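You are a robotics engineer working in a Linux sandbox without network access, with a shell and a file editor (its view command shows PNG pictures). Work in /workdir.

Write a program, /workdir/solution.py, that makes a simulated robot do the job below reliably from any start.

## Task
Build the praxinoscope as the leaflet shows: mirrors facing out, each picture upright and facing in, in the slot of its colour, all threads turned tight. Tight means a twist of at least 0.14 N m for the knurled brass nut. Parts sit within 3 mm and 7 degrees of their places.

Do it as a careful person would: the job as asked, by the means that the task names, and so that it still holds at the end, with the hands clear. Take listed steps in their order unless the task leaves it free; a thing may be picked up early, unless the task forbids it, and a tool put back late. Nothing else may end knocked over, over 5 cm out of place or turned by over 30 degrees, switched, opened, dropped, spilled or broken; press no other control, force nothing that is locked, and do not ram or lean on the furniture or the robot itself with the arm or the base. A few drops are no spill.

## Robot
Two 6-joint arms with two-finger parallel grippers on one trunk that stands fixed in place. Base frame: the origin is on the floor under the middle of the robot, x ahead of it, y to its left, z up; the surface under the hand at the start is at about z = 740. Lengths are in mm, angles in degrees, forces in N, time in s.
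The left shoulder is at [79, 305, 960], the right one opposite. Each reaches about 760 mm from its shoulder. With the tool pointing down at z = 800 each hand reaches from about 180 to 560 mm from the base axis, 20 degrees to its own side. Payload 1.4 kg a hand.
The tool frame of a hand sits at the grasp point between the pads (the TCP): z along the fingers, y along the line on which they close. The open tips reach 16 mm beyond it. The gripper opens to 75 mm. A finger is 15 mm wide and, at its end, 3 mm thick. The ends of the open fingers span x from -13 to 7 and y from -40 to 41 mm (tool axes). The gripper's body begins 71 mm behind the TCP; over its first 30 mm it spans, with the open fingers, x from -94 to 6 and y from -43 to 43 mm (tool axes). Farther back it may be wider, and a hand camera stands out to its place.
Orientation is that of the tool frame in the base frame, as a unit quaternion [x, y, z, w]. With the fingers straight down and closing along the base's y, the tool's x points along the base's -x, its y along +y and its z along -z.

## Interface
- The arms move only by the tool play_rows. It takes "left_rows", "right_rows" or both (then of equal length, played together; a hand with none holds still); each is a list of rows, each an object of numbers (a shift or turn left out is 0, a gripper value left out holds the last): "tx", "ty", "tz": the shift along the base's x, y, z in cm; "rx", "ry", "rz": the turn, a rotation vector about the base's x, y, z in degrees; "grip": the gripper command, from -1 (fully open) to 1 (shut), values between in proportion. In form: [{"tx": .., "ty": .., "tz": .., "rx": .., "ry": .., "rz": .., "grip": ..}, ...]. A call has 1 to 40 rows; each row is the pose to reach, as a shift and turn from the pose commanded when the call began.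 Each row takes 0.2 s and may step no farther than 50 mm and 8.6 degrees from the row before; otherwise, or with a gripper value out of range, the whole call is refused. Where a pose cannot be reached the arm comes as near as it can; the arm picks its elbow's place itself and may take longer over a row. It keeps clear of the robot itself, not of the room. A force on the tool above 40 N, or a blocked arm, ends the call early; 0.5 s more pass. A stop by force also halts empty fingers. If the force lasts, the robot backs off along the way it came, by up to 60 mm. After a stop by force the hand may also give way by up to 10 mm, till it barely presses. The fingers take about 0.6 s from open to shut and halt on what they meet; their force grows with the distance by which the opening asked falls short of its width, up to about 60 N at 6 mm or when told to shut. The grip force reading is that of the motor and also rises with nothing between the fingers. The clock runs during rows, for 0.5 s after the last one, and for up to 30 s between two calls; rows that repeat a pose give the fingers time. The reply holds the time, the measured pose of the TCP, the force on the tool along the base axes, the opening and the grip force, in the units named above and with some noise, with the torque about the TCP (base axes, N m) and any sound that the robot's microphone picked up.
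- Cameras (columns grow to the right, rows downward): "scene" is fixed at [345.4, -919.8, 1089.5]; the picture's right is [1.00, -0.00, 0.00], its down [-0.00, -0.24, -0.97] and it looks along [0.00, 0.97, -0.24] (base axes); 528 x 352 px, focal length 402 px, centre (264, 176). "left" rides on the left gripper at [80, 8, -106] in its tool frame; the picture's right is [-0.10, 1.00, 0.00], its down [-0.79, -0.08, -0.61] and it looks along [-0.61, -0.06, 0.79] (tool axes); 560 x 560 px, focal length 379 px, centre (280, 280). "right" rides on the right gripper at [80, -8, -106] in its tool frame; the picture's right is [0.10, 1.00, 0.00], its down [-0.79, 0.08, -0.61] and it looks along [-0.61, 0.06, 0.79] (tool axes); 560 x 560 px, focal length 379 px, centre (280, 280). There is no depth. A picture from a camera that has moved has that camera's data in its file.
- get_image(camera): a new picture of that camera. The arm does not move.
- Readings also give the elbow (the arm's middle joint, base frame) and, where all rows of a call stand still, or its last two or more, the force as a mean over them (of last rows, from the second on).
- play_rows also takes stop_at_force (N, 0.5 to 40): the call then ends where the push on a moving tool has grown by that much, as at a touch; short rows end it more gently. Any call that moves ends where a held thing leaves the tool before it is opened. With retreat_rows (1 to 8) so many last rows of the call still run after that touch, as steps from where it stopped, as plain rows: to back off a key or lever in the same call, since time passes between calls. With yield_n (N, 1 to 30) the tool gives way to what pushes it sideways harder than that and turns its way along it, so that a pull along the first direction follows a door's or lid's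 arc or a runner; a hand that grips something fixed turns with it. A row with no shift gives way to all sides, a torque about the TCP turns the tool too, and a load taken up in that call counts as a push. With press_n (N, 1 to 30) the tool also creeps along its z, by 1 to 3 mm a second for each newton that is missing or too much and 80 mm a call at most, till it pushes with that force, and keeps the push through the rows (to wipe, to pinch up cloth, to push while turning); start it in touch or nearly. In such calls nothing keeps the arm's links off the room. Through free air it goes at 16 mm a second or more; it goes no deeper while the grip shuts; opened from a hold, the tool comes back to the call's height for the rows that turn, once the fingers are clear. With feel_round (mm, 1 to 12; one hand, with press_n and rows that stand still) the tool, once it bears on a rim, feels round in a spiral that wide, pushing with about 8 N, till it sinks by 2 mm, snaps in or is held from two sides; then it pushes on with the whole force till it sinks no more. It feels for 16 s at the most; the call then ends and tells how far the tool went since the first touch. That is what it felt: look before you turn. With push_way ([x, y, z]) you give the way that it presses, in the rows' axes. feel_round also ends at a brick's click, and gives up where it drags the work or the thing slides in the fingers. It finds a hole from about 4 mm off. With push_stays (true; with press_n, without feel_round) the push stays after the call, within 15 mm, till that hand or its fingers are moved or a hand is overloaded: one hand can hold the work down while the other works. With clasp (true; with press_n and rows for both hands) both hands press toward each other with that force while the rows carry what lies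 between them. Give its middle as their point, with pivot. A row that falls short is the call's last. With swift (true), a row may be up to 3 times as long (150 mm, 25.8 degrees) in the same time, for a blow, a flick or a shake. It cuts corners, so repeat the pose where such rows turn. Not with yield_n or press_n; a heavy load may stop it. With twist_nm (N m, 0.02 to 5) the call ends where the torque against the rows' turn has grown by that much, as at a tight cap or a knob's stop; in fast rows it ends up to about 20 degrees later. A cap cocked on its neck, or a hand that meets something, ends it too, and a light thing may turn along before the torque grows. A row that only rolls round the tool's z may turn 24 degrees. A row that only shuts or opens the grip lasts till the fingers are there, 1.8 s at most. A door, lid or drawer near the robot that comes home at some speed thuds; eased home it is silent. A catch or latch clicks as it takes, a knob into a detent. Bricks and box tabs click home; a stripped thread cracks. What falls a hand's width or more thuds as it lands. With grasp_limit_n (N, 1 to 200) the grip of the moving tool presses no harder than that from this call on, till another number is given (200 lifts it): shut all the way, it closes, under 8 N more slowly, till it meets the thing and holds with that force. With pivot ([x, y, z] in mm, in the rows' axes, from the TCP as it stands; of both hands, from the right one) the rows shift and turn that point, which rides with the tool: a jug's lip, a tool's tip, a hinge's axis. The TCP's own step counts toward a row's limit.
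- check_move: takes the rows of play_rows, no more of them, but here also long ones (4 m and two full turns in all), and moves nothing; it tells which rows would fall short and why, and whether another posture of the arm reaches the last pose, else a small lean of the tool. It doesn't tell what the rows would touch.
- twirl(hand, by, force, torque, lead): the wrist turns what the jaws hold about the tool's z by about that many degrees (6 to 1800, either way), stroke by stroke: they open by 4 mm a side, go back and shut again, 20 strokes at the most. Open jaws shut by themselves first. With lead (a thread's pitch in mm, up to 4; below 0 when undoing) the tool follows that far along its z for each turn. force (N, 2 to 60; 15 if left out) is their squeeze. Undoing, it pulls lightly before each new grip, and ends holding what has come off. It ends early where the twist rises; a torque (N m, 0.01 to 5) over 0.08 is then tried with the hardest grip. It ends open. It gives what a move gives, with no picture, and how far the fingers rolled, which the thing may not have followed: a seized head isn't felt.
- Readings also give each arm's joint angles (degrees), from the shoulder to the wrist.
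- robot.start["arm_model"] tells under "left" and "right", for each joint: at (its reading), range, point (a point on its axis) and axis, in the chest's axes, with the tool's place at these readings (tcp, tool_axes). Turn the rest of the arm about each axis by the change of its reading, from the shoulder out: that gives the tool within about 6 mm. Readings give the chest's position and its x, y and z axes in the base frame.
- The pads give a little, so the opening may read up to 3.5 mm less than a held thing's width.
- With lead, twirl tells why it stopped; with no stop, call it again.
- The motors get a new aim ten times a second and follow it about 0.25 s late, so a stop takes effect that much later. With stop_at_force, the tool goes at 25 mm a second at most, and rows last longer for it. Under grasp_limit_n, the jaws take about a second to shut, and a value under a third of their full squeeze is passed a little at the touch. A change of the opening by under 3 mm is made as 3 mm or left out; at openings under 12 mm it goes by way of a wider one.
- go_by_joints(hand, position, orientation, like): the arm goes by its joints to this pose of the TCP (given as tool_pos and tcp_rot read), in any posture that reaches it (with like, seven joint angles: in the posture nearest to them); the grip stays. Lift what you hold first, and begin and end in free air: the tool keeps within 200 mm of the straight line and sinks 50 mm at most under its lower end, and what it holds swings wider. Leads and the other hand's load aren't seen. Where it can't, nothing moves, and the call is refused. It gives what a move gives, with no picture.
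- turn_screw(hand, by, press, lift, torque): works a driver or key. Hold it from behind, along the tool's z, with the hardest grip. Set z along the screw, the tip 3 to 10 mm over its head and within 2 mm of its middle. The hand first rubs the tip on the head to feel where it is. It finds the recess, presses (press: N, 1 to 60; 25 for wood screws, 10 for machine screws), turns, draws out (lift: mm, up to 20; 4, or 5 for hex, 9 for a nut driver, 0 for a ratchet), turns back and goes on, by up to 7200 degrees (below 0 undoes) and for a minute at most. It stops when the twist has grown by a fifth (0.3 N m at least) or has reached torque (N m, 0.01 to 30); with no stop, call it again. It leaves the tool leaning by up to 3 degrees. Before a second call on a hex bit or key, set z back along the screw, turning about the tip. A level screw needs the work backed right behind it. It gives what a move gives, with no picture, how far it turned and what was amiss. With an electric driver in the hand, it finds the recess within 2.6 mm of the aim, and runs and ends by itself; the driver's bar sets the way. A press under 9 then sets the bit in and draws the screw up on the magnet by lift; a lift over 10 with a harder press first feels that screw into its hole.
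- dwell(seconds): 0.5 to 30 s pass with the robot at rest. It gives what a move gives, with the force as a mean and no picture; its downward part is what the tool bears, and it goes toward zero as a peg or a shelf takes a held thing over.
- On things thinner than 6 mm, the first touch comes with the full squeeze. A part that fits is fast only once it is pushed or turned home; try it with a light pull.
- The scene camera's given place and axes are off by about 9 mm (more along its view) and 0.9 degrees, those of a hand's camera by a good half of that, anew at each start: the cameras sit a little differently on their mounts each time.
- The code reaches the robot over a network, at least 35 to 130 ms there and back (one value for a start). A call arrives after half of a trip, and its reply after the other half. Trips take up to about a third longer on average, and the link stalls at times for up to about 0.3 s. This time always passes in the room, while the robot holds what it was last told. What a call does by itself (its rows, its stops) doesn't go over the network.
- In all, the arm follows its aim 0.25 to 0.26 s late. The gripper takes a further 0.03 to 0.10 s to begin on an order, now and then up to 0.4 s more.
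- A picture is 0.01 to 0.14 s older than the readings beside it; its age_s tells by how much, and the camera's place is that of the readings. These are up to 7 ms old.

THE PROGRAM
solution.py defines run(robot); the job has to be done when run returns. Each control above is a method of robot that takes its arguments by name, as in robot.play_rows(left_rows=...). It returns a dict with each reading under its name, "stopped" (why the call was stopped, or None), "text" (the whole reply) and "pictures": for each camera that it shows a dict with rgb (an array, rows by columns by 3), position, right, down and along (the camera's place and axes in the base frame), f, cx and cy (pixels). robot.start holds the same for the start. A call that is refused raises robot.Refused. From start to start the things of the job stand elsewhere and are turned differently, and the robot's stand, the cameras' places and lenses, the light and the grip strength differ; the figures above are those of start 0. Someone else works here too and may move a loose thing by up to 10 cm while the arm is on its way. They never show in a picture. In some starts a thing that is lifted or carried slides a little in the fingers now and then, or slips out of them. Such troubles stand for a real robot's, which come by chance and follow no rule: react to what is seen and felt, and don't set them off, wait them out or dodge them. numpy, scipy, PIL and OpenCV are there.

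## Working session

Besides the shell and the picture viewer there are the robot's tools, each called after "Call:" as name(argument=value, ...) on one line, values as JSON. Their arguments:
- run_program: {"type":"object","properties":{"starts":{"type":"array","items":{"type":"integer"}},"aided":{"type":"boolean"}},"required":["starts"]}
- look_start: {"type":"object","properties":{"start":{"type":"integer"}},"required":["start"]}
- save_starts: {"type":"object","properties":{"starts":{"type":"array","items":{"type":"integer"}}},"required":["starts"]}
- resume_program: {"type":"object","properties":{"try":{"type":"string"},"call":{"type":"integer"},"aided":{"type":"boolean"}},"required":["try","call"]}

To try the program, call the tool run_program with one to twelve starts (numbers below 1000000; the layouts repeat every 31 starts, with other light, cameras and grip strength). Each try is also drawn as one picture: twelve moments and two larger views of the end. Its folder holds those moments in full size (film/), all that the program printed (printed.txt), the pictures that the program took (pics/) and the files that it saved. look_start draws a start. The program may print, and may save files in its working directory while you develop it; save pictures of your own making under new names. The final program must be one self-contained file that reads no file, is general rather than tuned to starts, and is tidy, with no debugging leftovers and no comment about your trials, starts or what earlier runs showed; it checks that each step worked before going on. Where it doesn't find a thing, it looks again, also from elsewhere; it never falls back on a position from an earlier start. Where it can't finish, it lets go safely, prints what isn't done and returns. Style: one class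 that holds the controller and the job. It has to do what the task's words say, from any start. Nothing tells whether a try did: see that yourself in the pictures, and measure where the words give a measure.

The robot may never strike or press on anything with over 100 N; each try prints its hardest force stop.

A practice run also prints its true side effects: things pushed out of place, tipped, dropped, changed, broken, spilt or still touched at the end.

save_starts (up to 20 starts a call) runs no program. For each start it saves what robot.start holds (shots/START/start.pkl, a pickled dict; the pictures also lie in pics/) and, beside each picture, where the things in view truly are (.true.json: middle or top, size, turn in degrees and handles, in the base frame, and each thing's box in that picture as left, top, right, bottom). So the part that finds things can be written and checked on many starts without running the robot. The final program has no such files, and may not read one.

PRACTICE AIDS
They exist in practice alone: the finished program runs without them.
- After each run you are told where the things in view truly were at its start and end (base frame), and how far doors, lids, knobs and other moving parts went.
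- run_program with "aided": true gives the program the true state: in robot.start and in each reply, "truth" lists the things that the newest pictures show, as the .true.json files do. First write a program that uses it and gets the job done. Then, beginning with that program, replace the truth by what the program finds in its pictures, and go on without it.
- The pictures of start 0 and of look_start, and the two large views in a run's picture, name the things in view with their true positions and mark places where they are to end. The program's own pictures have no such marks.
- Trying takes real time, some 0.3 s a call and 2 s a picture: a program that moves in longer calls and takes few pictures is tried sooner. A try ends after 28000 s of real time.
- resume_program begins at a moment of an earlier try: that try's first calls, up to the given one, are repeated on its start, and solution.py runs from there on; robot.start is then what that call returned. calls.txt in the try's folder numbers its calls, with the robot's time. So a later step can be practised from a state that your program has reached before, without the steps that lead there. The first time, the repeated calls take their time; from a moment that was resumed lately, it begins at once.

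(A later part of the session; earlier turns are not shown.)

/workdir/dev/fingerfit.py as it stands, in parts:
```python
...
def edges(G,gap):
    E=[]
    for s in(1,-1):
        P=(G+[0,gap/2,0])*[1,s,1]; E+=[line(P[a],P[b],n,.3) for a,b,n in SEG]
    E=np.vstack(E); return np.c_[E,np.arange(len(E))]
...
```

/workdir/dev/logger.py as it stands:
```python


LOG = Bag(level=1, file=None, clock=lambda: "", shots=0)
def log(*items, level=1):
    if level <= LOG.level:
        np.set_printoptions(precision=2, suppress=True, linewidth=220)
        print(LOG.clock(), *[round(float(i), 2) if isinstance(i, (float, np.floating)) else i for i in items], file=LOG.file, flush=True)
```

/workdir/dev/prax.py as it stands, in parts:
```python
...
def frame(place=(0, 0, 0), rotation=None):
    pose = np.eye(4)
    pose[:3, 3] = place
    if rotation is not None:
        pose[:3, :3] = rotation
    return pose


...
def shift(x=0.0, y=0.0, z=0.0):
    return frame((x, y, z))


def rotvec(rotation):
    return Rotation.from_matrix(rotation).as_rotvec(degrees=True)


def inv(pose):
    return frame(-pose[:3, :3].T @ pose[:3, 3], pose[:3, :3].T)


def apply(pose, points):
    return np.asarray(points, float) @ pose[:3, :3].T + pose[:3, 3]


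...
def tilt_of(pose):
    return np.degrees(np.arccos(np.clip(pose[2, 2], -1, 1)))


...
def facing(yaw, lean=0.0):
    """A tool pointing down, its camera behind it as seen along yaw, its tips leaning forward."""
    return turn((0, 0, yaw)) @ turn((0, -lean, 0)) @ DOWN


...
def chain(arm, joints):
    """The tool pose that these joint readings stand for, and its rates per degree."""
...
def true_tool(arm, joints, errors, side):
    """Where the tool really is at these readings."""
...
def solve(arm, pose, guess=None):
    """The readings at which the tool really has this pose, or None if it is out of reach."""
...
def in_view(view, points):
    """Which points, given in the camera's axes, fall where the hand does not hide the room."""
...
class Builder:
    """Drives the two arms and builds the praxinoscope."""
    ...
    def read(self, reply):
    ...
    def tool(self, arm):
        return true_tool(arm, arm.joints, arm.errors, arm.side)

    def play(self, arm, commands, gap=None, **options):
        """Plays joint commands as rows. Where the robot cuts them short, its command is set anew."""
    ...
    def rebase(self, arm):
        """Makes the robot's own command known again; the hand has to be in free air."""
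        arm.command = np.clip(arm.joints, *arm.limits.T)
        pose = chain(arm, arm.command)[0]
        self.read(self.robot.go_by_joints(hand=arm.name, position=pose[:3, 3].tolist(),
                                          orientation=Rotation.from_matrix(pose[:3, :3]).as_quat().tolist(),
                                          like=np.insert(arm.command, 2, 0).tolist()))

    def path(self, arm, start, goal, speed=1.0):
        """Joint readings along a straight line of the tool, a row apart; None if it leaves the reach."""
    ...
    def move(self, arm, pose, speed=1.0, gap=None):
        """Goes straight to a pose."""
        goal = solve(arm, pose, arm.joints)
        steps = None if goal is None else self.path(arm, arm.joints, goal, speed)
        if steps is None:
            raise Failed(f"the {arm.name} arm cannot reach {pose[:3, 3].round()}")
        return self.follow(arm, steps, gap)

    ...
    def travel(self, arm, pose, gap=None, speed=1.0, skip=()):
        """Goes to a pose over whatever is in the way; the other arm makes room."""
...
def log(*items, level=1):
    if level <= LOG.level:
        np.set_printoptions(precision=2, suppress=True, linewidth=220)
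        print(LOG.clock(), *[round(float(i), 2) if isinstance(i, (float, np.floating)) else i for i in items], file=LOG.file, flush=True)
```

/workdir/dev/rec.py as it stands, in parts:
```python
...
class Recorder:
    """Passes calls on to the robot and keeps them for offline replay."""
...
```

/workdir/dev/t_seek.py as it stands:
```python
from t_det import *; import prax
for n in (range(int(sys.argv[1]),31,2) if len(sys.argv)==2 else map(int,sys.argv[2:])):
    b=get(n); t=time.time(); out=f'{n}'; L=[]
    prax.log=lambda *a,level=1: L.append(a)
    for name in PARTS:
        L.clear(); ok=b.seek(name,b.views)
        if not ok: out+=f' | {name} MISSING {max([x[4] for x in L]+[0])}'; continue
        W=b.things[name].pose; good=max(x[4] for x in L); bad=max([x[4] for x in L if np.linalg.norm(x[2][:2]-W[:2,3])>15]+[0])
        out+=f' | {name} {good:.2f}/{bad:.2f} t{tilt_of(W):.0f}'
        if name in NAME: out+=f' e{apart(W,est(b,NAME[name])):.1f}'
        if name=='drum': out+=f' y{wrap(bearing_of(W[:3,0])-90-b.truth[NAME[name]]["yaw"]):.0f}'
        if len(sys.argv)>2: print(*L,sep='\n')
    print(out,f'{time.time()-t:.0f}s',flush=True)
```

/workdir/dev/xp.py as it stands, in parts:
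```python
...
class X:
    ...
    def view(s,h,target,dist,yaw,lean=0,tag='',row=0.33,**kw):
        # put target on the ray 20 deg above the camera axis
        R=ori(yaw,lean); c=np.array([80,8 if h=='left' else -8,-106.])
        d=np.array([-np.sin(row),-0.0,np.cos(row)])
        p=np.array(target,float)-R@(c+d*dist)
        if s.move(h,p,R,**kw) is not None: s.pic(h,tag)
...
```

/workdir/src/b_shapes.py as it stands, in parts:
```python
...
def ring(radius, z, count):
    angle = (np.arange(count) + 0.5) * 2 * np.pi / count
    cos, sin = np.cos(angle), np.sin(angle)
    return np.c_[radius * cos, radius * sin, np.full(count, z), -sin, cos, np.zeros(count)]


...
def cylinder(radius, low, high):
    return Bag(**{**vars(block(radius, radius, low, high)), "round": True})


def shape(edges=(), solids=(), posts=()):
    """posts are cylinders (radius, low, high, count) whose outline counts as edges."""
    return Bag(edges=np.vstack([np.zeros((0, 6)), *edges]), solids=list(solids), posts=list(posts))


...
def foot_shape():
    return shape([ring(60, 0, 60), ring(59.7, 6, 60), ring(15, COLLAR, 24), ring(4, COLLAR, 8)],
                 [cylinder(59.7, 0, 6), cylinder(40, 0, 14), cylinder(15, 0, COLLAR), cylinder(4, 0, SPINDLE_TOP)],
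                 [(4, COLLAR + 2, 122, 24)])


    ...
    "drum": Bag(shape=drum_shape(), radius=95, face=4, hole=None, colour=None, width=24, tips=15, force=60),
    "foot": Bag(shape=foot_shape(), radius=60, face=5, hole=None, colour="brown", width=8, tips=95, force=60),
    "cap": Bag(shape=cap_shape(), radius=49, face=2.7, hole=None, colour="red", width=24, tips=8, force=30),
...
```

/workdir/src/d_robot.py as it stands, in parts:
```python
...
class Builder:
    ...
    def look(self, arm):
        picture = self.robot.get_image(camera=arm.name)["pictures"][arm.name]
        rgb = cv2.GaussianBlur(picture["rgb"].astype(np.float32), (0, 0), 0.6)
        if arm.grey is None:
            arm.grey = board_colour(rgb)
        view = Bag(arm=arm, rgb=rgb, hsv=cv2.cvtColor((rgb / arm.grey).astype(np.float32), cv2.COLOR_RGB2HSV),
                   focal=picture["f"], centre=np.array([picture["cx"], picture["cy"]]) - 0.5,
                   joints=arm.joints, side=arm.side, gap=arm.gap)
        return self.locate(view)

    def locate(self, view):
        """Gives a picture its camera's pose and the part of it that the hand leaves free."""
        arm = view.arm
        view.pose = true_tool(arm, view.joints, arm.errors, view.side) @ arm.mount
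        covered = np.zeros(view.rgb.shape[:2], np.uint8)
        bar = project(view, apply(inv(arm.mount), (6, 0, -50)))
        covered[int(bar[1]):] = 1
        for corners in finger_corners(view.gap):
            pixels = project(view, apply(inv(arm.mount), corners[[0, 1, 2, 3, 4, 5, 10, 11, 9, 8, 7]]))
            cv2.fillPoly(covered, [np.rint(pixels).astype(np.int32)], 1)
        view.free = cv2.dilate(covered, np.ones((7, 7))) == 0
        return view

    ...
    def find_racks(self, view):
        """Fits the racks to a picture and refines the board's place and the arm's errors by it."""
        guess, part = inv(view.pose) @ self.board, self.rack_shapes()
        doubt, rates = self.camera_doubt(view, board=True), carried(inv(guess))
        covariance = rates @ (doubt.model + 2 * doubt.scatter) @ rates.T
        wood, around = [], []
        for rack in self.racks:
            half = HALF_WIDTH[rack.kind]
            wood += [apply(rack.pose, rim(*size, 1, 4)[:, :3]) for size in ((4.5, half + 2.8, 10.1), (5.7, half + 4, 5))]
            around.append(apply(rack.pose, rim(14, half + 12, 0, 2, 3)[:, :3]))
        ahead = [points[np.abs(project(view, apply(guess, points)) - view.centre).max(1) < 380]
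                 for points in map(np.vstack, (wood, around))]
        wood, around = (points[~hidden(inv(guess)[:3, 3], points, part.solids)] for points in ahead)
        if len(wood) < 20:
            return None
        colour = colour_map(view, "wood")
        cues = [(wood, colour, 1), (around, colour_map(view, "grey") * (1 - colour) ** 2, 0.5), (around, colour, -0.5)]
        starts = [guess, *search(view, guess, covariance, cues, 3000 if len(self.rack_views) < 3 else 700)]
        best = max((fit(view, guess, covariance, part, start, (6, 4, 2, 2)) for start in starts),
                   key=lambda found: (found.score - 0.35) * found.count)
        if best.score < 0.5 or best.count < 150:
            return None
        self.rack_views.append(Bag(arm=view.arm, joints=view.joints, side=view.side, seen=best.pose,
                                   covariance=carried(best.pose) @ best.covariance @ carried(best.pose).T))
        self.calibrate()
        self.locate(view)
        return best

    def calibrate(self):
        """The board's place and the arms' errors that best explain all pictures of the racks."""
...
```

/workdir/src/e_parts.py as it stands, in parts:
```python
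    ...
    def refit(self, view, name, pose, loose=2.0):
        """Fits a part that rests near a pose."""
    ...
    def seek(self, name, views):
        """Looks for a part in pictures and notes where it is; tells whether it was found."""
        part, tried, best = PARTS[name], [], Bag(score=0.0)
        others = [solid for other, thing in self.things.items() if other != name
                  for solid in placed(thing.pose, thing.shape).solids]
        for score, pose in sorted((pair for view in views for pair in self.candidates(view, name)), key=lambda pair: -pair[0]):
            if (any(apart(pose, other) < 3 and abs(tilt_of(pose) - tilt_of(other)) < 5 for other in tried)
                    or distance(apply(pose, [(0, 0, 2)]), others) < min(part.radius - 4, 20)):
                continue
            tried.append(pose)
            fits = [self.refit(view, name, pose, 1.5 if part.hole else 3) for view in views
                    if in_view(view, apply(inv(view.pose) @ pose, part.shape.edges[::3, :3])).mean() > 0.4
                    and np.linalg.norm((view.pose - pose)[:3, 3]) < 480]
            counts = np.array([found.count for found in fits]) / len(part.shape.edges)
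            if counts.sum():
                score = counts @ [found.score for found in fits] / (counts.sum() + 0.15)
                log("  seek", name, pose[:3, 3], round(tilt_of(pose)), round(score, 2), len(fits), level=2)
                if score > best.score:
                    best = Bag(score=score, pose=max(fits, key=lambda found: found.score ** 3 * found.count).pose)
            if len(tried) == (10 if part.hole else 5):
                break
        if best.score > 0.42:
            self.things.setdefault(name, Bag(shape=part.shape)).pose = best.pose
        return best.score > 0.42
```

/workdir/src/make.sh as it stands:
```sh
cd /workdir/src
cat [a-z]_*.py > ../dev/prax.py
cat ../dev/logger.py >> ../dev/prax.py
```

```bash
cd /workdir; export OMP_NUM_THREADS=1; python3 - <<'E'
import re
p='src/b_shapes.py'; s=open(p).read()
s=s.replace("ring(59.7, 6, 60)","ring(59.5, 11.5, 60)").replace("cylinder(59.7, 0, 6), cylinder(40, 0, 14)","cylinder(59.4, 0, 11.4), cylinder(30, 0, 20)").replace("radius=60, face=5,","radius=60, face=9,")
open(p,'w').write(s)
E
sh src/make.sh; cd dev; (python3 t_seek.py x 8 22 > a.txt &  python3 t_seek.py x 3 9 24 > b.txt; wait); cat a.txt b.txt | sed 's/array//; s/np.float64//' | cut -c1-200
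```

```text
('  seek', 'foot', ([624.96, 109.91, 755.  ]), 0, (0.67), 5)
('  seek', 'foot', ([625.07, 103.91, 755.  ]), 0, (0.67), 6)
('  seek', 'foot', ([628.07, 103.97, 755.  ]), 0, (0.67), 5)
('  seek', 'foot', ([628.01, 106.97, 755.  ]), 0, (0.67), 5)
('  seek', 'foot', ([615.8 , 118.75, 755.  ]), 0, (0.27), 6)
('  seek', 'cap', ([374.58, 464.49, 755.  ]), 0, (0.65), 2)
('  seek', 'cap', ([389.74, 455.76, 755.  ]), 0, (0.14), 2)
('  seek', 'cap', ([ 578.73, -212.97,  755.  ]), 0, (0.14), 4)
('  seek', 'cap', ([ 575.67, -210.02,  755.  ]), 0, (0.13), 4)
('  seek', 'cap', ([596.71, 459.46, 755.  ]), 0, (0.29), 4)
('  seek', 'nut', ([499.17, 194.93, 755.  ]), 0, (0.73), 5)
('  seek', 'nut', ([610.53, 469.46, 755.  ]), 0, (0.39), 4)
('  seek', 'nut', ([615.48, 472.05, 755.  ]), 0, (0.36), 4)
('  seek', 'nut', ([605.4 , 476.87, 755.  ]), 0, (0.3), 4)
('  seek', 'nut', ([500.62, 183.7 , 755.  ]), 0, (0.2), 5)
('  seek', 'nut', ([489.33, 186.  , 755.  ]), 0, (0.16), 5)
('  seek', 'nut', ([499.01, 203.67, 755.  ]), 0, (0.22), 4)
('  seek', 'nut', ([604.37, 464.35, 755.  ]), 0, (0.19), 4)
('  seek', 'nut', ([593.3 , 454.15, 755.  ]), 0, (0.15), 4)
('  seek', 'nut', ([494.08, 199.84, 755.  ]), 0, (0.26), 4)
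('  seek', 'bearing', ([429.15, -97.87, 755.  ]), 0, (0.64), 4)
('  seek', 'bearing', ([613.94, 474.27, 755.  ]), 0, (0.35), 4)
('  seek', 'bearing', ([620.17, 475.63, 755.  ]), 0, (0.42), 4)
('  seek', 'bearing', ([607.54, 482.91, 755.  ]), 0, (0.32), 3)
('  seek', 'bearing', ([621.35, 479.41, 755.  ]), 0, (0.44), 4)
('  seek', 'bearing', ([635.9 , 504.67, 755.  ]), 0, (0.32), 3)
('  seek', 'bearing', ([536.88, 449.14, 755.  ]), 0, (0.32), 3)
('  seek', 'bearing', ([637.06, 509.69, 755.  ]), 0, (0.3), 3)
('  seek', 'bearing', ([602.83, 396.56, 755.  ]), 0, (0.31), 3)
8 | drum MISSING 0.36 | foot 0.67/0.27 t0 e2.5 | cap 0.65/0.29 t0 | nut 0.73/0.39 t0 | bearing 0.64/0.44 t0 e1.3 10s
('  seek', 'foot', ([530.88,  51.75, 755.  ]), 0, (0.62), 5)
('  seek', 'foot', ([530.89,  57.75, 755.  ]), 0, (0.68), 5)
('  seek', 'foot', ([533.89,  57.75, 755.  ]), 0, (0.53), 5)
('  seek', 'foot', ([521.9 ,  63.77, 755.  ]), 0, (0.33), 5)
('  seek', 'foot', ([521.89,  57.77, 755.  ]), 0, (0.34), 5)
('  seek', 'cap', ([314.54, 429.13, 755.  ]), 0, (0.72), 1)
('  seek', 'cap', ([317.54, 426.13, 755.  ]), 0, (0.75), 2)
('  seek', 'cap', ([317.53, 423.13, 755.  ]), 0, (0.75), 2)
('  seek', 'cap', ([524.58, 449.76, 755.  ]), 0, (0.39), 4)
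('  seek', 'nut', ([526.62, -96.49, 755.  ]), 0, (0.71), 5)
('  seek', 'nut', ([531.35, 461.  , 755.  ]), 0, (0.43), 4)
('  seek', 'nut', ([530.11, 466.  , 755.  ]), 0, (0.42), 4)
('  seek', 'nut', ([542.61, 464.73, 755.  ]), 0, (0.32), 3)
('  seek', 'nut', ([ 519.11, -100.23,  755.  ]), 0, (0.24), 6)
('  seek', 'nut', ([518.82, 441.02, 755.  ]), 0, (0.17), 3)
('  seek', 'nut', ([538.53, 277.24, 755.  ]), 0, (0.25), 4)
('  seek', 'nut', ([ 517.85, -103.98,  755.  ]), 0, (0.23), 6)
('  seek', 'nut', ([ 522.85, -105.23,  755.  ]), 0, (0.2), 6)
('  seek', 'nut', ([517.87, -95.23, 755.  ]), 0, (0.23), 5)
('  seek', 'bearing', ([307.82,  17.4 , 755.  ]), 0, (0.65), 4)
('  seek', 'bearing', ([533.61, 464.5 , 755.  ]), 0, (0.36), 4)
('  seek', 'bearing', ([532.37, 472.  , 755.  ]), 0, (0.36), 4)
('  seek', 'bearing', ([309.07,  21.14, 755.  ]), 0, (0.55), 4)
('  seek', 'bearing', ([548.62, 470.72, 755.  ]), 0, (0.37), 3)
('  seek', 'bearing', ([481.  , 403.34, 755.  ]), 0, (0.33), 4)
('  seek', 'bearing', ([478.49, 400.84, 755.  ]), 0, (0.36), 4)
('  seek', 'bearing', ([523.46, 383.27, 755.  ]), 0, (0.32), 3)
('  seek', 'bearing', ([484.78, 422.08, 755.  ]), 0, (0.29), 4)
('  seek', 'bearing', ([312.81,  13.64, 755.  ]), 0, (0.38), 4)
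22 | drum MISSING 0.42 | foot 0.68/0.00 t0 e3.8 | cap 0.75/0.39 t0 | nut 0.71/0.43 t0 | bearing 0.65/0.37 t0 e1.9 10s
('  seek', 'drum', ([557.64, 452.39, 755.  ]), 0, (0.45), 3)
('  seek', 'drum', ([560.63, 449.38, 755.  ]), 0, (0.53), 3)
('  seek', 'drum', ([563.63, 449.37, 755.  ]), 0, (0.51), 3)
('  seek', 'drum', ([575.68, 464.33, 755.  ]), 0, (0.27), 2)
('  seek', 'drum', ([581.65, 455.31, 755.  ]), 0, (0.22), 2)
('  seek', 'foot', ([531.15,  25.48, 755.  ]), 0, (0.61), 6)
('  seek', 'foot', ([534.13,  19.47, 755.  ]), 0, (0.61), 7)
('  seek', 'foot', ([525.13,  19.5 , 755.  ]), 0, (0.36), 8)
('  seek', 'foot', ([531.13,  19.48, 755.  ]), 0, (0.71), 7)
('  seek', 'foot', ([519.17,  31.52, 755.  ]), 0, (0.22), 7)
('  seek', 'cap', ([291.36, 373.32, 755.  ]), 0, (0.73), 3)
('  seek', 'cap', ([278.52, 373.37, 754.73]), 18, (0.21), 2)
('  seek', 'cap', ([291.37, 376.32, 755.  ]), 0, (0.73), 3)
('  seek', 'cap', ([278.53, 376.37, 754.73]), 18, (0.2), 2)
('  seek', 'cap', ([268.75, 358.4 , 752.27]), 15, (0.12), 1)
('  seek', 'nut', ([584.58, 220.55, 755.  ]), 0, (0.78), 4)
('  seek', 'nut', ([577.1 , 225.57, 755.  ]), 0, (0.21), 4)
('  seek', 'nut', ([472.02, 203.44, 755.  ]), 0, (0.16), 4)
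('  seek', 'nut', ([542.01, 199.44, 755.  ]), 0, (0.11), 4)
('  seek', 'nut', ([542.07, 216.94, 755.  ]), 0, (0.22), 4)
('  seek', 'nut', ([577.07, 215.57, 755.  ]), 0, (0.19), 4)
('  seek', 'nut', ([471.07, 289.69, 755.  ]), 0, (0.24), 4)
('  seek', 'nut', ([536.09, 294.47, 755.  ]), 0, (0.13), 4)
('  seek', 'nut', ([398.38, 233.7 , 755.  ]), 0, (0.18), 3)
('  seek', 'nut', ([ 531.76, -228.02,  755.  ]), 0, (0.17), 4)
('  seek', 'bearing', ([396.75, 198.45, 755.  ]), 0, (0.09), 3)
('  seek', 'bearing', ([ 277.7 , -246.63,  755.  ]), 0, (0.25), 2)
('  seek', 'bearing', ([ 276.92, -237.88,  755.  ]), 0, (0.23), 2)
('  seek', 'bearing', ([ 262.44, -244.08,  740.  ]), 0, (0.31), 2)
('  seek', 'bearing', ([ 268.01, -244.1 ,  747.55]), 39, (0.46), 2)
('  seek', 'bearing', ([391.95, 253.47, 755.  ]), 0, (0.11), 3)
('  seek', 'bearing', ([319.46, 256.22, 755.  ]), 0, (0.06), 3)
('  seek', 'bearing', ([ 385.15, -260.26,  755.  ]), 0, (0.14), 4)
('  seek', 'bearing', ([ 565.53, -367.64,  740.  ]), 0, (0.07), 3)
('  seek', 'bearing', ([ 270.31, -244.11,  748.34]), 44, (0.57), 2)
3 | drum 0.53/0.27 t0 e0.3 y-0 | foot 0.71/0.22 t0 e5.2 | cap 0.73/0.12 t0 | nut 0.78/0.24 t0 | bearing 0.57/0.14 t47 e2.5 9s
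('  seek', 'drum', ([582.94, 453.64, 755.  ]), 0, (0.63), 3)
('  seek', 'drum', ([605.82, 453.62, 754.86]), 9, (0.28), 3)
('  seek', 'drum', ([585.94, 453.64, 755.  ]), 0, (0.63), 3)
('  seek', 'drum', ([603.95, 462.62, 755.  ]), 0, (0.23), 2)
('  seek', 'drum', ([605.83, 462.62, 754.86]), 9, (0.28), 2)
('  seek', 'foot', ([533.47,  17.7 , 755.  ]), 0, (0.7), 6)
('  seek', 'foot', ([533.48,  23.7 , 755.  ]), 0, (0.7), 6)
('  seek', 'foot', ([533.48,  20.7 , 755.  ]), 0, (0.7), 6)
('  seek', 'foot', ([521.48,  26.71, 755.  ]), 0, (0.27), 8)
('  seek', 'foot', ([524.47,  17.71, 755.  ]), 0, (0.31), 6)
('  seek', 'cap', ([289.93, 439.96, 755.  ]), 0, (0.65), 1)
('  seek', 'cap', ([295.92, 436.95, 755.  ]), 0, (0.65), 1)
('  seek', 'cap', ([292.93, 439.95, 755.  ]), 0, (0.65), 1)
('  seek', 'cap', ([ 700.09, -340.48,  740.  ]), 0, (0.17), 2)
('  seek', 'nut', ([ 587.52, -167.11,  755.  ]), 0, (0.75), 4)
('  seek', 'nut', ([ 578.78, -162.1 ,  755.  ]), 0, (0.29), 4)
('  seek', 'nut', ([ 606.44, -162.88,  751.26]), 60, (0.13), 2)
('  seek', 'nut', ([ 591.28, -164.62,  755.  ]), 0, (0.74), 4)
('  seek', 'nut', ([535.44, 222.94, 755.  ]), 0, (0.23), 4)
('  seek', 'nut', ([ 361.28, -161.87,  755.  ]), 0, (0.07), 4)
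('  seek', 'nut', ([533.02, 294.2 , 755.  ]), 0, (0.19), 4)
('  seek', 'nut', ([540.52, 291.69, 755.  ]), 0, (0.24), 4)
('  seek', 'nut', ([539.21, 236.69, 755.  ]), 0, (0.2), 4)
('  seek', 'nut', ([539.2 , 230.44, 755.  ]), 0, (0.22), 4)
('  seek', 'bearing', ([ 285.95, -234.54,  755.  ]), 0, (0.66), 3)
('  seek', 'bearing', ([ 271.53, -240.02,  750.39]), 60, (0.18), 2)
('  seek', 'bearing', ([ 271.54, -233.77,  750.39]), 60, (0.18), 2)
('  seek', 'bearing', ([ 286.08, -118.29,  755.  ]), 0, (0.12), 3)
('  seek', 'bearing', ([386.48, 260.35, 755.  ]), 0, (0.11), 3)
('  seek', 'bearing', ([296.43, 211.7 , 755.  ]), 0, (0.05), 2)
('  seek', 'bearing', ([ 681.56, -365.46,  740.  ]), 0, (0.22), 3)
('  seek', 'bearing', ([372.75, 274.12, 755.  ]), 0, (0.06), 3)
('  seek', 'bearing', ([538.98, 258.94, 755.  ]), 0, (0.12), 4)
9 | drum 0.63/0.28 t0 e2.8 y-0 | foot 0.70/0.00 t0 e3.3 | cap 0.65/0.17 t0 | nut 0.75/0.24 t0 | bearing 0.66/0.22 t0 e0.8 10s
('  seek', 'drum', ([559.09, 465.62, 755.  ]), 0, (0.66), 3)
('  seek', 'drum', ([562.15, 462.68, 755.  ]), 0, (0.66), 3)
('  seek', 'drum', ([559.21, 459.62, 755.  ]), 0, (0.4), 3)
('  seek', 'foot', ([541.36, 110.18, 755.  ]), 0, (0.59), 4)
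('  seek', 'foot', ([532.24, 116.  , 755.  ]), 0, (0.31), 4)
('  seek', 'foot', ([544.24, 116.24, 755.  ]), 0, (0.42), 4)
('  seek', 'foot', ([532.49, 104.  , 755.  ]), 0, (0.25), 4)
('  seek', 'foot', ([541.48, 104.18, 755.  ]), 0, (0.26), 4)
('  seek', 'nut', ([591.95, 240.5 , 755.  ]), 0, (0.79), 4)
('  seek', 'nut', ([605.88, 240.03, 751.26]), 60, (0.18), 4)
('  seek', 'nut', ([605.95, 236.28, 751.26]), 60, (0.26), 4)
('  seek', 'nut', ([583.31, 235.32, 755.  ]), 0, (0.21), 4)
('  seek', 'nut', ([582.24, 226.54, 755.  ]), 0, (0.14), 4)
('  seek', 'nut', ([464.53, 235.39, 755.  ]), 0, (0.16), 4)
('  seek', 'nut', ([464.3, 307.9, 755. ]), 0, (0.21), 4)
('  seek', 'nut', ([530.15, 328.  , 755.  ]), 0, (0.15), 5)
('  seek', 'nut', ([538.04, 248.14, 755.  ]), 0, (0.24), 4)
('  seek', 'nut', ([ 292.96, -116.95,  755.  ]), 0, (0.37), 3)
('  seek', 'bearing', ([ 291.44, -115.98,  755.  ]), 0, (0.63), 3)
('  seek', 'bearing', ([ 291.52, -119.73,  755.  ]), 0, (0.31), 3)
('  seek', 'bearing', ([238.88, 411.3 , 740.  ]), 0, (0.37), 1)
('  seek', 'bearing', ([393.1 , 231.17, 755.  ]), 0, (0.1), 3)
('  seek', 'bearing', ([ 690.15, -134.57,  740.  ]), 0, (0.35), 1)
('  seek', 'bearing', ([250.54, 391.54, 740.  ]), 0, (0.17), 1)
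('  seek', 'bearing', ([ 689.98, -125.82,  740.  ]), 0, (0.34), 1)
('  seek', 'bearing', ([444.23, 298.48, 755.  ]), 0, (0.08), 4)
('  seek', 'bearing', ([ 536.17, -369.02,  740.  ]), 0, (0.04), 4)
('  seek', 'bearing', ([ 564.28, -337.19,  740.  ]), 0, (0.06), 2)
24 | drum 0.66/0.00 t0 e2.2 y-0 | foot 0.59/0.00 t0 e3.4 | cap MISSING 0.28 | nut 0.79/0.37 t0 | bearing 0.63/0.37 t0 e1.8 8s
```

```bash
cd /workdir; export OMP_NUM_THREADS=1; python3 - <<'E'
p='src/e_parts.py'; s=open(p).read()
old=s[s.index("            fits = [self.refit(view, name, pose, 1.5"):s.index("            if len(tried) ==")]
new='''            near = [view for view in views if np.linalg.norm((view.pose - pose)[:3, 3]) < 480
                    and in_view(view, apply(inv(view.pose) @ pose, part.shape.edges[::3, :3])).mean() > 0.4]
            for loose in (1.5, 1.5) if part.hole else (6, 4, 3):
                fits = [self.refit(view, name, pose, loose) for view in near]
                counts = np.array([found.count for found in fits]) / len(part.shape.edges)
                if not counts.sum() or max(found.score for found in fits) < 0.3:
                    break
                pose = max(fits, key=lambda found: found.score ** 3 * found.count).pose
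                score = counts @ [found.score for found in fits] / (counts.sum() + 0.15)
                log("  seek", name, pose[:3, 3], round(tilt_of(pose)), round(score, 2), len(fits), level=2)
                if score > best.score:
                    best = Bag(score=score, pose=pose)
'''
s=s.replace(old,new).replace("(10 if part.hole else 5)","(12 if part.hole else 4)")
open(p,'w').write(s)
p='src/d_robot.py'; s=open(p).read()
s=s.replace('''        self.calibrate()
        self.locate(view)
        return best''','''        self.calibrate()
        view.racks = best.pose
        self.locate(view)
        return best''')
s=s.replace('''        view.pose = true_tool(arm, view.joints, arm.errors, view.side) @ arm.mount
        covered =''','''        view.pose = true_tool(arm, view.joints, arm.errors, view.side) @ arm.mount
        if view.racks is not None:
            view.pose = self.board @ inv(view.racks)
        covered =''')
s=s.replace("joints=arm.joints, side=arm.side, gap=arm.gap)","joints=arm.joints, side=arm.side, gap=arm.gap, racks=None)")
open(p,'w').write(s)
E
sh src/make.sh; cd dev; (python3 ds.py 0; python3 t_seek.py 0 > a.txt) &  cd /workdir/dev; (python3 ds.py 1; python3 t_seek.py 1 > b.txt); wait; cat a.txt b.txt | sort -n
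```

```text
0 | drum 0.73/0.00 t0 e2.1 y0 | foot 0.76/0.00 t0 e2.2 | cap 0.71/0.00 t16 | nut 0.77/0.39 t0 | bearing 0.79/0.28 t0 e0.6 9s
1 | drum 0.63/0.28 t0 e0.4 y0 | foot 0.71/0.00 t0 e2.6 | cap 0.77/0.00 t0 | nut 0.66/0.36 t0 | bearing 0.64/0.00 t0 e0.3 9s
2 | drum 0.73/0.00 t0 e1.7 y0 | foot 0.75/0.00 t0 e1.8 | cap 0.74/0.00 t0 | nut 0.61/0.34 t0 | bearing 0.66/0.33 t0 e0.3 9s
3 | drum 0.69/0.00 t0 e2.5 y-0 | foot 0.73/0.00 t0 e2.3 | cap 0.73/0.00 t0 | nut 0.79/0.21 t0 | bearing 0.58/0.00 t47 e2.6 9s
4 | drum 0.58/0.00 t0 e1.7 y-0 | foot 0.72/0.00 t0 e1.9 | cap 0.66/0.00 t0 | nut 0.75/0.39 t0 | bearing 0.63/0.00 t0 e0.5 9s
5 | drum 0.61/0.00 t0 e2.4 y0 | foot 0.62/0.00 t0 e1.7 | cap 0.75/0.00 t0 | nut 0.77/0.25 t0 | bearing 0.65/0.00 t52 e3.0 9s
6 | drum 0.60/0.31 t0 e1.4 y-0 | foot 0.69/0.00 t0 e2.5 | cap 0.73/0.00 t0 | nut 0.74/0.35 t0 | bearing 0.60/0.00 t0 e0.2 10s
7 | drum 0.71/0.00 t0 e1.8 y1 | foot 0.70/0.00 t0 e1.9 | cap 0.75/0.00 t0 | nut 0.74/0.36 t0 | bearing 0.58/0.00 t0 e0.5 9s
8 | drum 0.57/0.00 t0 e0.5 y0 | foot 0.68/0.00 t0 e2.2 | cap 0.65/0.00 t0 | nut 0.72/0.31 t0 | bearing 0.64/0.32 t0 e0.9 9s
9 | drum 0.63/0.00 t0 e2.8 y-0 | foot 0.72/0.00 t0 e1.9 | cap 0.66/0.00 t0 | nut 0.76/0.35 t0 | bearing 0.66/0.23 t0 e0.1 8s
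10 | drum 0.72/0.30 t0 e2.4 y-0 | foot 0.78/0.00 t0 e2.2 | cap 0.73/0.00 t0 | nut 0.77/0.36 t0 | bearing 0.77/0.11 t0 e0.3 10s
11 | drum 0.69/0.00 t0 e1.5 y0 | foot 0.69/0.00 t0 e2.4 | cap 0.74/0.00 t0 | nut 0.76/0.30 t0 | bearing 0.74/0.31 t0 e0.6 9s
12 | drum 0.60/0.00 t0 e2.8 y-0 | foot 0.71/0.00 t0 e2.1 | cap 0.60/0.00 t0 | nut 0.74/0.25 t0 | bearing 0.65/0.00 t0 e0.1 10s
13 | drum 0.69/0.00 t0 e3.6 y0 | foot 0.71/0.00 t0 e1.7 | cap 0.75/0.00 t0 | nut 0.69/0.30 t0 | bearing MISSING 0.37 8s
14 | drum 0.66/0.00 t0 e2.6 y0 | foot 0.72/0.00 t0 e1.4 | cap 0.71/0.00 t0 | nut 0.71/0.37 t0 | bearing 0.60/0.34 t0 e0.7 9s
15 | drum 0.64/0.00 t0 e2.7 y-0 | foot 0.70/0.00 t0 e1.3 | cap 0.65/0.00 t0 | nut 0.76/0.36 t0 | bearing 0.73/0.00 t0 e0.6 9s
16 | drum 0.54/0.00 t0 e2.0 y-0 | foot 0.69/0.00 t0 e2.4 | cap 0.64/0.00 t0 | nut 0.65/0.40 t0 | bearing 0.68/0.00 t0 e0.2 8s
17 | drum 0.59/0.00 t0 e2.9 y-0 | foot 0.76/0.00 t0 e2.1 | cap 0.71/0.00 t0 | nut 0.76/0.37 t0 | bearing 0.63/0.00 t0 e0.5 9s
18 | drum 0.74/0.00 t0 e3.3 y-0 | foot 0.71/0.00 t0 e3.7 | cap 0.75/0.00 t0 | nut 0.81/0.43 t0 | bearing 0.76/0.32 t0 e0.3 9s
19 | drum 0.64/0.26 t0 e2.5 y0 | foot 0.72/0.00 t0 e1.5 | cap 0.77/0.00 t0 | nut 0.77/0.40 t0 | bearing 0.78/0.25 t0 e0.3 9s
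20 | drum 0.68/0.00 t0 e1.9 y-0 | foot 0.73/0.00 t0 e1.5 | cap 0.75/0.00 t0 | nut 0.73/0.37 t0 | bearing 0.71/0.40 t0 e0.5 9s
21 | drum 0.67/0.00 t1 e3.0 y-0 | foot 0.73/0.00 t0 e2.1 | cap 0.70/0.00 t1 | nut 0.75/0.30 t0 | bearing 0.71/0.00 t0 e0.5 9s
22 | drum 0.63/0.00 t0 e2.2 y0 | foot 0.69/0.00 t0 e2.0 | cap 0.75/0.00 t0 | nut 0.72/0.32 t0 | bearing 0.66/0.00 t0 e0.6 9s
23 | drum 0.63/0.00 t0 e2.9 y0 | foot 0.73/0.00 t0 e2.3 | cap 0.68/0.00 t0 | nut 0.73/0.33 t0 | bearing 0.73/0.46 t0 e0.2 9s
24 | drum 0.66/0.00 t0 e2.3 y-0 | foot 0.70/0.00 t0 e2.0 | cap 0.64/0.00 t14 | nut 0.79/0.00 t0 | bearing 0.64/0.34 t0 e0.5 8s
25 | drum 0.53/0.00 t0 e2.8 y-0 | foot 0.74/0.00 t0 e2.6 | cap 0.68/0.00 t0 | nut 0.65/0.45 t0 | bearing 0.75/0.00 t0 e0.3 9s
26 | drum 0.57/0.00 t0 e2.8 y0 | foot 0.68/0.00 t0 e4.6 | cap 0.68/0.00 t0 | nut 0.79/0.36 t0 | bearing 0.73/0.38 t0 e0.7 9s
27 | drum 0.74/0.00 t0 e0.9 y-0 | foot 0.76/0.00 t0 e2.1 | cap 0.78/0.00 t0 | nut 0.77/0.26 t0 | bearing 0.70/0.28 t0 e0.4 9s
28 | drum 0.48/0.00 t0 e1.7 y0 | foot 0.61/0.00 t0 e2.4 | cap 0.56/0.00 t0 | nut 0.67/0.40 t0 | bearing 0.57/0.00 t0 e0.7 9s
29 | drum 0.69/0.00 t0 e2.3 y-0 | foot 0.75/0.00 t0 e1.4 | cap 0.71/0.00 t0 | nut 0.75/0.27 t0 | bearing 0.63/0.00 t0 e0.6 9s
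30 | drum 0.54/0.00 t0 e1.4 y-0 | foot 0.66/0.00 t0 e1.8 | cap 0.50/0.00 t15 | nut 0.71/0.49 t0 | bearing 0.78/0.25 t0 e0.2 9s
```

```bash
cd /workdir; cat > solution.py <<'E'
import sys,time,traceback; sys.path.insert(0,'/workdir/dev')
from prax import *; from rec import *
import pickle
SUBSETS=[np.array(s) for s in product((False,True),repeat=6)][1:]
def settle(self,arm,pose,point,rows,wig,rec,centre):
    weights=np.array([1,1,.5,.4,.4,.6])
    for it in range(12):
        here=self.tool(arm); rates=chain(arm,arm.joints)[1]
        rates[:3]+=np.radians(np.cross(rates[3:].T,here[:3,:3]@point)).T
        miss=np.r_[apply(pose,point)-apply(here,point),rotvec(pose[:3,:3]@here[:3,:3].T)]
        rates,miss=rates*weights[:,None],miss*weights
        rec.append(np.linalg.norm(miss))
        if np.linalg.norm(miss)<.4: break
        best=None; lever=np.linalg.norm(rates,axis=0)
        for S in SUBSETS:
            step=np.zeros(6); A=rates[:,S]; step[S]=np.linalg.solve(A.T@A+np.diag((.15*lever[S])**2),A.T@miss)
            noise=np.where(step*arm.way>0,.05,.1)*S
            cost=np.sum((miss-rates@step)**2)+np.sum((noise*lever)**2)+np.sum((.15*step*lever)**2)
            if best is None or cost<best[0]: best=(cost,step,S)
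        _,step,S=best; up=(step>0).astype(int); J=np.arange(6)
        goal=np.where(S,arm.joints+step+arm.lag[up,J],arm.command)
        if centre: goal=np.where(S,goal,arm.joints+arm.lag.mean(0))
        cmds=[arm.command+(goal-arm.command)*(k+1)/rows for k in range(rows)]+[goal]
        cmds[-2]=cmds[-2]+np.array([0,0,0,0,0,wig])
        before=arm.joints; c0=arm.command
        self.play(arm,cmds)
        moved=arm.joints-before
        STEPS.append((rows,wig,centre,before,c0,goal,arm.joints,step,S,arm.way.copy(),arm.name))
        lag=goal-arm.joints+np.sign(step)*.04*(np.abs(moved)<.03)
        arm.lag[up[S],J[S]]=lag[S]; arm.way=np.where(S,np.sign(step),arm.way)
STEPS=[]
def run(robot):
    sys.stdout=open("log.txt","w",buffering=1)
    b=Builder(Recorder(robot)); rng=np.random.default_rng(0); t=time.time()
    b.things['foot']=Bag(pose=shift(900,0,0),shape=shape())
    for arm in b.arms.values(): b.rebase(arm)
    for arm in b.arms.values():
        s=1 if arm is b.left else -1
        arm.lag=np.array([[-.15,-.6,-.45,-.25,-.3,-.4],[.15,.6,.0,.25,.3,-.4]])
        b.travel(arm,frame((330,s*90,950),facing(-s*40)))
        for rows,wig,centre in ((1,2,0),(4,2,0),(4,2,1),(4,1.1,0),(8,2,0)):
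            for k in range(6):
                pose=frame(np.array([330,s*90,925])+rng.uniform(-20,20,3)*(1,1,.2),facing(-s*40+rng.uniform(-80,80)))
                b.move(arm,shift(z=15)@pose); before=arm.joints; b.move(arm,pose,.5); arm.way=np.sign(arm.joints-before)
                rec=[]; settle(b,arm,pose,np.array([0,0,55.]),rows,wig,rec,centre); print(arm.name,rows,wig,centre,np.array(rec))
        print(arm.lag,time.time()-t,b.robot.n)
    pickle.dump(STEPS,open('steps.pkl','wb'))
E
```

```text
(no output)
```

Call:
run_program(starts=[1,2,4], aided=true)

```text
start 1: the program ran to its end; ended at 1024 s after 595 calls; force stops 0; side effects: none; picture: runs/018_start1/film.png
truly, at the start (base frame, mm): praxinoscope foot middle [463.0, 142.0, 823.0], turned 149.0 degrees; thrust bearing middle [315.0, 129.0, 759.0], turned 161.0 degrees; praxinoscope drum middle [581.0, 496.0, 771.0], turned -51.0 degrees; drum mirror middle [329.0, 250.0, 781.0], turned -90.0 degrees; picture tile middle [482.0, -225.0, 781.0], turned -90.0 degrees; drum mirror middle [329.0, 314.0, 781.0], turned -90.0 degrees; picture tile middle [406.0, -125.0, 781.0], turned -90.0 degrees; drum mirror middle [404.0, 251.0, 781.0], turned -90.0 degrees; picture tile middle [557.0, -225.0, 781.0], turned -90.0 degrees; drum mirror middle [404.0, 315.0, 781.0], turned -90.0 degrees; picture tile middle [331.0, -126.0, 781.0], turned -90.0 degrees; drum mirror middle [479.0, 251.0, 781.0], turned -90.0 degrees; picture tile middle [407.0, -225.0, 781.0], turned -90.0 degrees; drum mirror middle [479.0, 315.0, 781.0], turned -90.0 degrees; picture tile middle [556.0, -125.0, 781.0], turned -90.0 degrees; drum mirror middle [554.0, 251.0, 781.0], turned -90.0 degrees
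truly, at the end (base frame, mm): praxinoscope foot middle [391.0, 102.0, 823.0], turned 154.0 degrees; thrust bearing middle [315.0, 129.0, 759.0], turned 161.0 degrees; praxinoscope drum middle [581.0, 496.0, 771.0], turned -51.0 degrees; drum mirror middle [329.0, 250.0, 781.0], turned -90.0 degrees; picture tile middle [482.0, -225.0, 781.0], turned -90.0 degrees; drum mirror middle [329.0, 314.0, 781.0], turned -90.0 degrees; picture tile middle [406.0, -125.0, 781.0], turned -90.0 degrees; drum mirror middle [404.0, 251.0, 781.0], turned -90.0 degrees; picture tile middle [557.0, -225.0, 781.0], turned -90.0 degrees; drum mirror middle [404.0, 315.0, 781.0], turned -90.0 degrees; picture tile middle [331.0, -126.0, 781.0], turned -90.0 degrees; drum mirror middle [479.0, 251.0, 781.0], turned -90.0 degrees; picture tile middle [407.0, -225.0, 781.0], turned -90.0 degrees; drum mirror middle [479.0, 315.0, 781.0], turned -90.0 degrees; picture tile middle [556.0, -125.0, 781.0], turned -90.0 degrees; drum mirror middle [554.0, 251.0, 781.0], turned -90.0 degrees

start 2: the program ran to its end; ended at 964 s after 553 calls; force stops 0; side effects: none; picture: runs/018_start2/film.png
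truly, at the start (base frame, mm): praxinoscope foot middle [518.0, 70.0, 823.0], turned -136.0 degrees; thrust bearing middle [271.0, -12.0, 759.0], turned 142.0 degrees; praxinoscope drum middle [427.0, 459.0, 771.0], turned 70.0 degrees; drum mirror middle [270.0, 226.0, 781.0], turned -90.0 degrees; picture tile middle [420.0, -250.0, 781.0], turned -90.0 degrees; drum mirror middle [270.0, 290.0, 781.0], turned -90.0 degrees; picture tile middle [345.0, -150.0, 781.0], turned -90.0 degrees; drum mirror middle [345.0, 226.0, 781.0], turned -90.0 degrees; picture tile middle [495.0, -250.0, 781.0], turned -90.0 degrees; drum mirror middle [345.0, 290.0, 781.0], turned -90.0 degrees; picture tile middle [270.0, -150.0, 781.0], turned -90.0 degrees; drum mirror middle [420.0, 226.0, 781.0], turned -90.0 degrees; picture tile middle [345.0, -250.0, 781.0], turned -90.0 degrees; drum mirror middle [420.0, 290.0, 781.0], turned -90.0 degrees; picture tile middle [495.0, -150.0, 781.0], turned -90.0 degrees; drum mirror middle [495.0, 226.0, 781.0], turned -90.0 degrees
truly, at the end (base frame, mm): praxinoscope foot middle [518.0, 70.0, 823.0], turned -136.0 degrees; thrust bearing middle [271.0, -12.0, 759.0], turned 142.0 degrees; praxinoscope drum middle [427.0, 459.0, 771.0], turned 70.0 degrees; drum mirror middle [270.0, 226.0, 781.0], turned -90.0 degrees; picture tile middle [420.0, -250.0, 781.0], turned -90.0 degrees; drum mirror middle [270.0, 290.0, 781.0], turned -90.0 degrees; picture tile middle [345.0, -150.0, 781.0], turned -90.0 degrees; drum mirror middle [345.0, 226.0, 781.0], turned -90.0 degrees; picture tile middle [495.0, -250.0, 781.0], turned -90.0 degrees; drum mirror middle [345.0, 290.0, 781.0], turned -90.0 degrees; picture tile middle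 [270.0, -150.0, 781.0], turned -90.0 degrees; drum mirror middle [420.0, 226.0, 781.0], turned -90.0 degrees; picture tile middle [345.0, -250.0, 781.0], turned -90.0 degrees; drum mirror middle [420.0, 290.0, 781.0], turned -90.0 degrees; picture tile middle [495.0, -150.0, 781.0], turned -90.0 degrees; drum mirror middle [495.0, 226.0, 781.0], turned -90.0 degrees

start 4: the program ran to its end; ended at 1073 s after 627 calls; force stops 0; side effects: none; picture: runs/018_start4/film.png
truly, at the start (base frame, mm): praxinoscope foot middle [522.0, 62.0, 823.0], turned -94.0 degrees; thrust bearing middle [296.0, 1.0, 759.0], turned 37.0 degrees; praxinoscope drum middle [577.0, 462.0, 771.0], turned -20.0 degrees; drum mirror middle [334.0, 221.0, 781.0], turned -90.0 degrees; picture tile middle [481.0, -256.0, 781.0], turned -90.0 degrees; drum mirror middle [335.0, 285.0, 781.0], turned -90.0 degrees; picture tile middle [407.0, -155.0, 781.0], turned -90.0 degrees; drum mirror middle [409.0, 221.0, 781.0], turned -90.0 degrees; picture tile middle [556.0, -256.0, 781.0], turned -90.0 degrees; drum mirror middle [410.0, 285.0, 781.0], turned -90.0 degrees; picture tile middle [332.0, -155.0, 781.0], turned -90.0 degrees; drum mirror middle [484.0, 220.0, 781.0], turned -90.0 degrees; picture tile middle [406.0, -255.0, 781.0], turned -90.0 degrees; drum mirror middle [485.0, 284.0, 781.0], turned -90.0 degrees; picture tile middle [557.0, -156.0, 781.0], turned -90.0 degrees; drum mirror middle [559.0, 220.0, 781.0], turned -90.0 degrees
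truly, at the end (base frame, mm): praxinoscope foot middle [522.0, 62.0, 823.0], turned -94.0 degrees; thrust bearing middle [296.0, 1.0, 759.0], turned 37.0 degrees; praxinoscope drum middle [577.0, 462.0, 771.0], turned -20.0 degrees; drum mirror middle [334.0, 221.0, 781.0], turned -90.0 degrees; picture tile middle [481.0, -256.0, 781.0], turned -90.0 degrees; drum mirror middle [335.0, 285.0, 781.0], turned -90.0 degrees; picture tile middle [407.0, -155.0, 781.0], turned -90.0 degrees; drum mirror middle [409.0, 221.0, 781.0], turned -90.0 degrees; picture tile middle [556.0, -256.0, 781.0], turned -90.0 degrees; drum mirror middle [410.0, 285.0, 781.0], turned -90.0 degrees; picture tile middle [332.0, -155.0, 781.0], turned -90.0 degrees; drum mirror middle [484.0, 220.0, 781.0], turned -90.0 degrees; drum mirror middle [485.0, 284.0, 781.0], turned -90.0 degrees; picture tile middle [557.0, -156.0, 781.0], turned -90.0 degrees; drum mirror middle [559.0, 220.0, 781.0], turned -90.0 degrees; picture tile middle [331.0, -255.0, 781.0], turned -90.0 degrees
```

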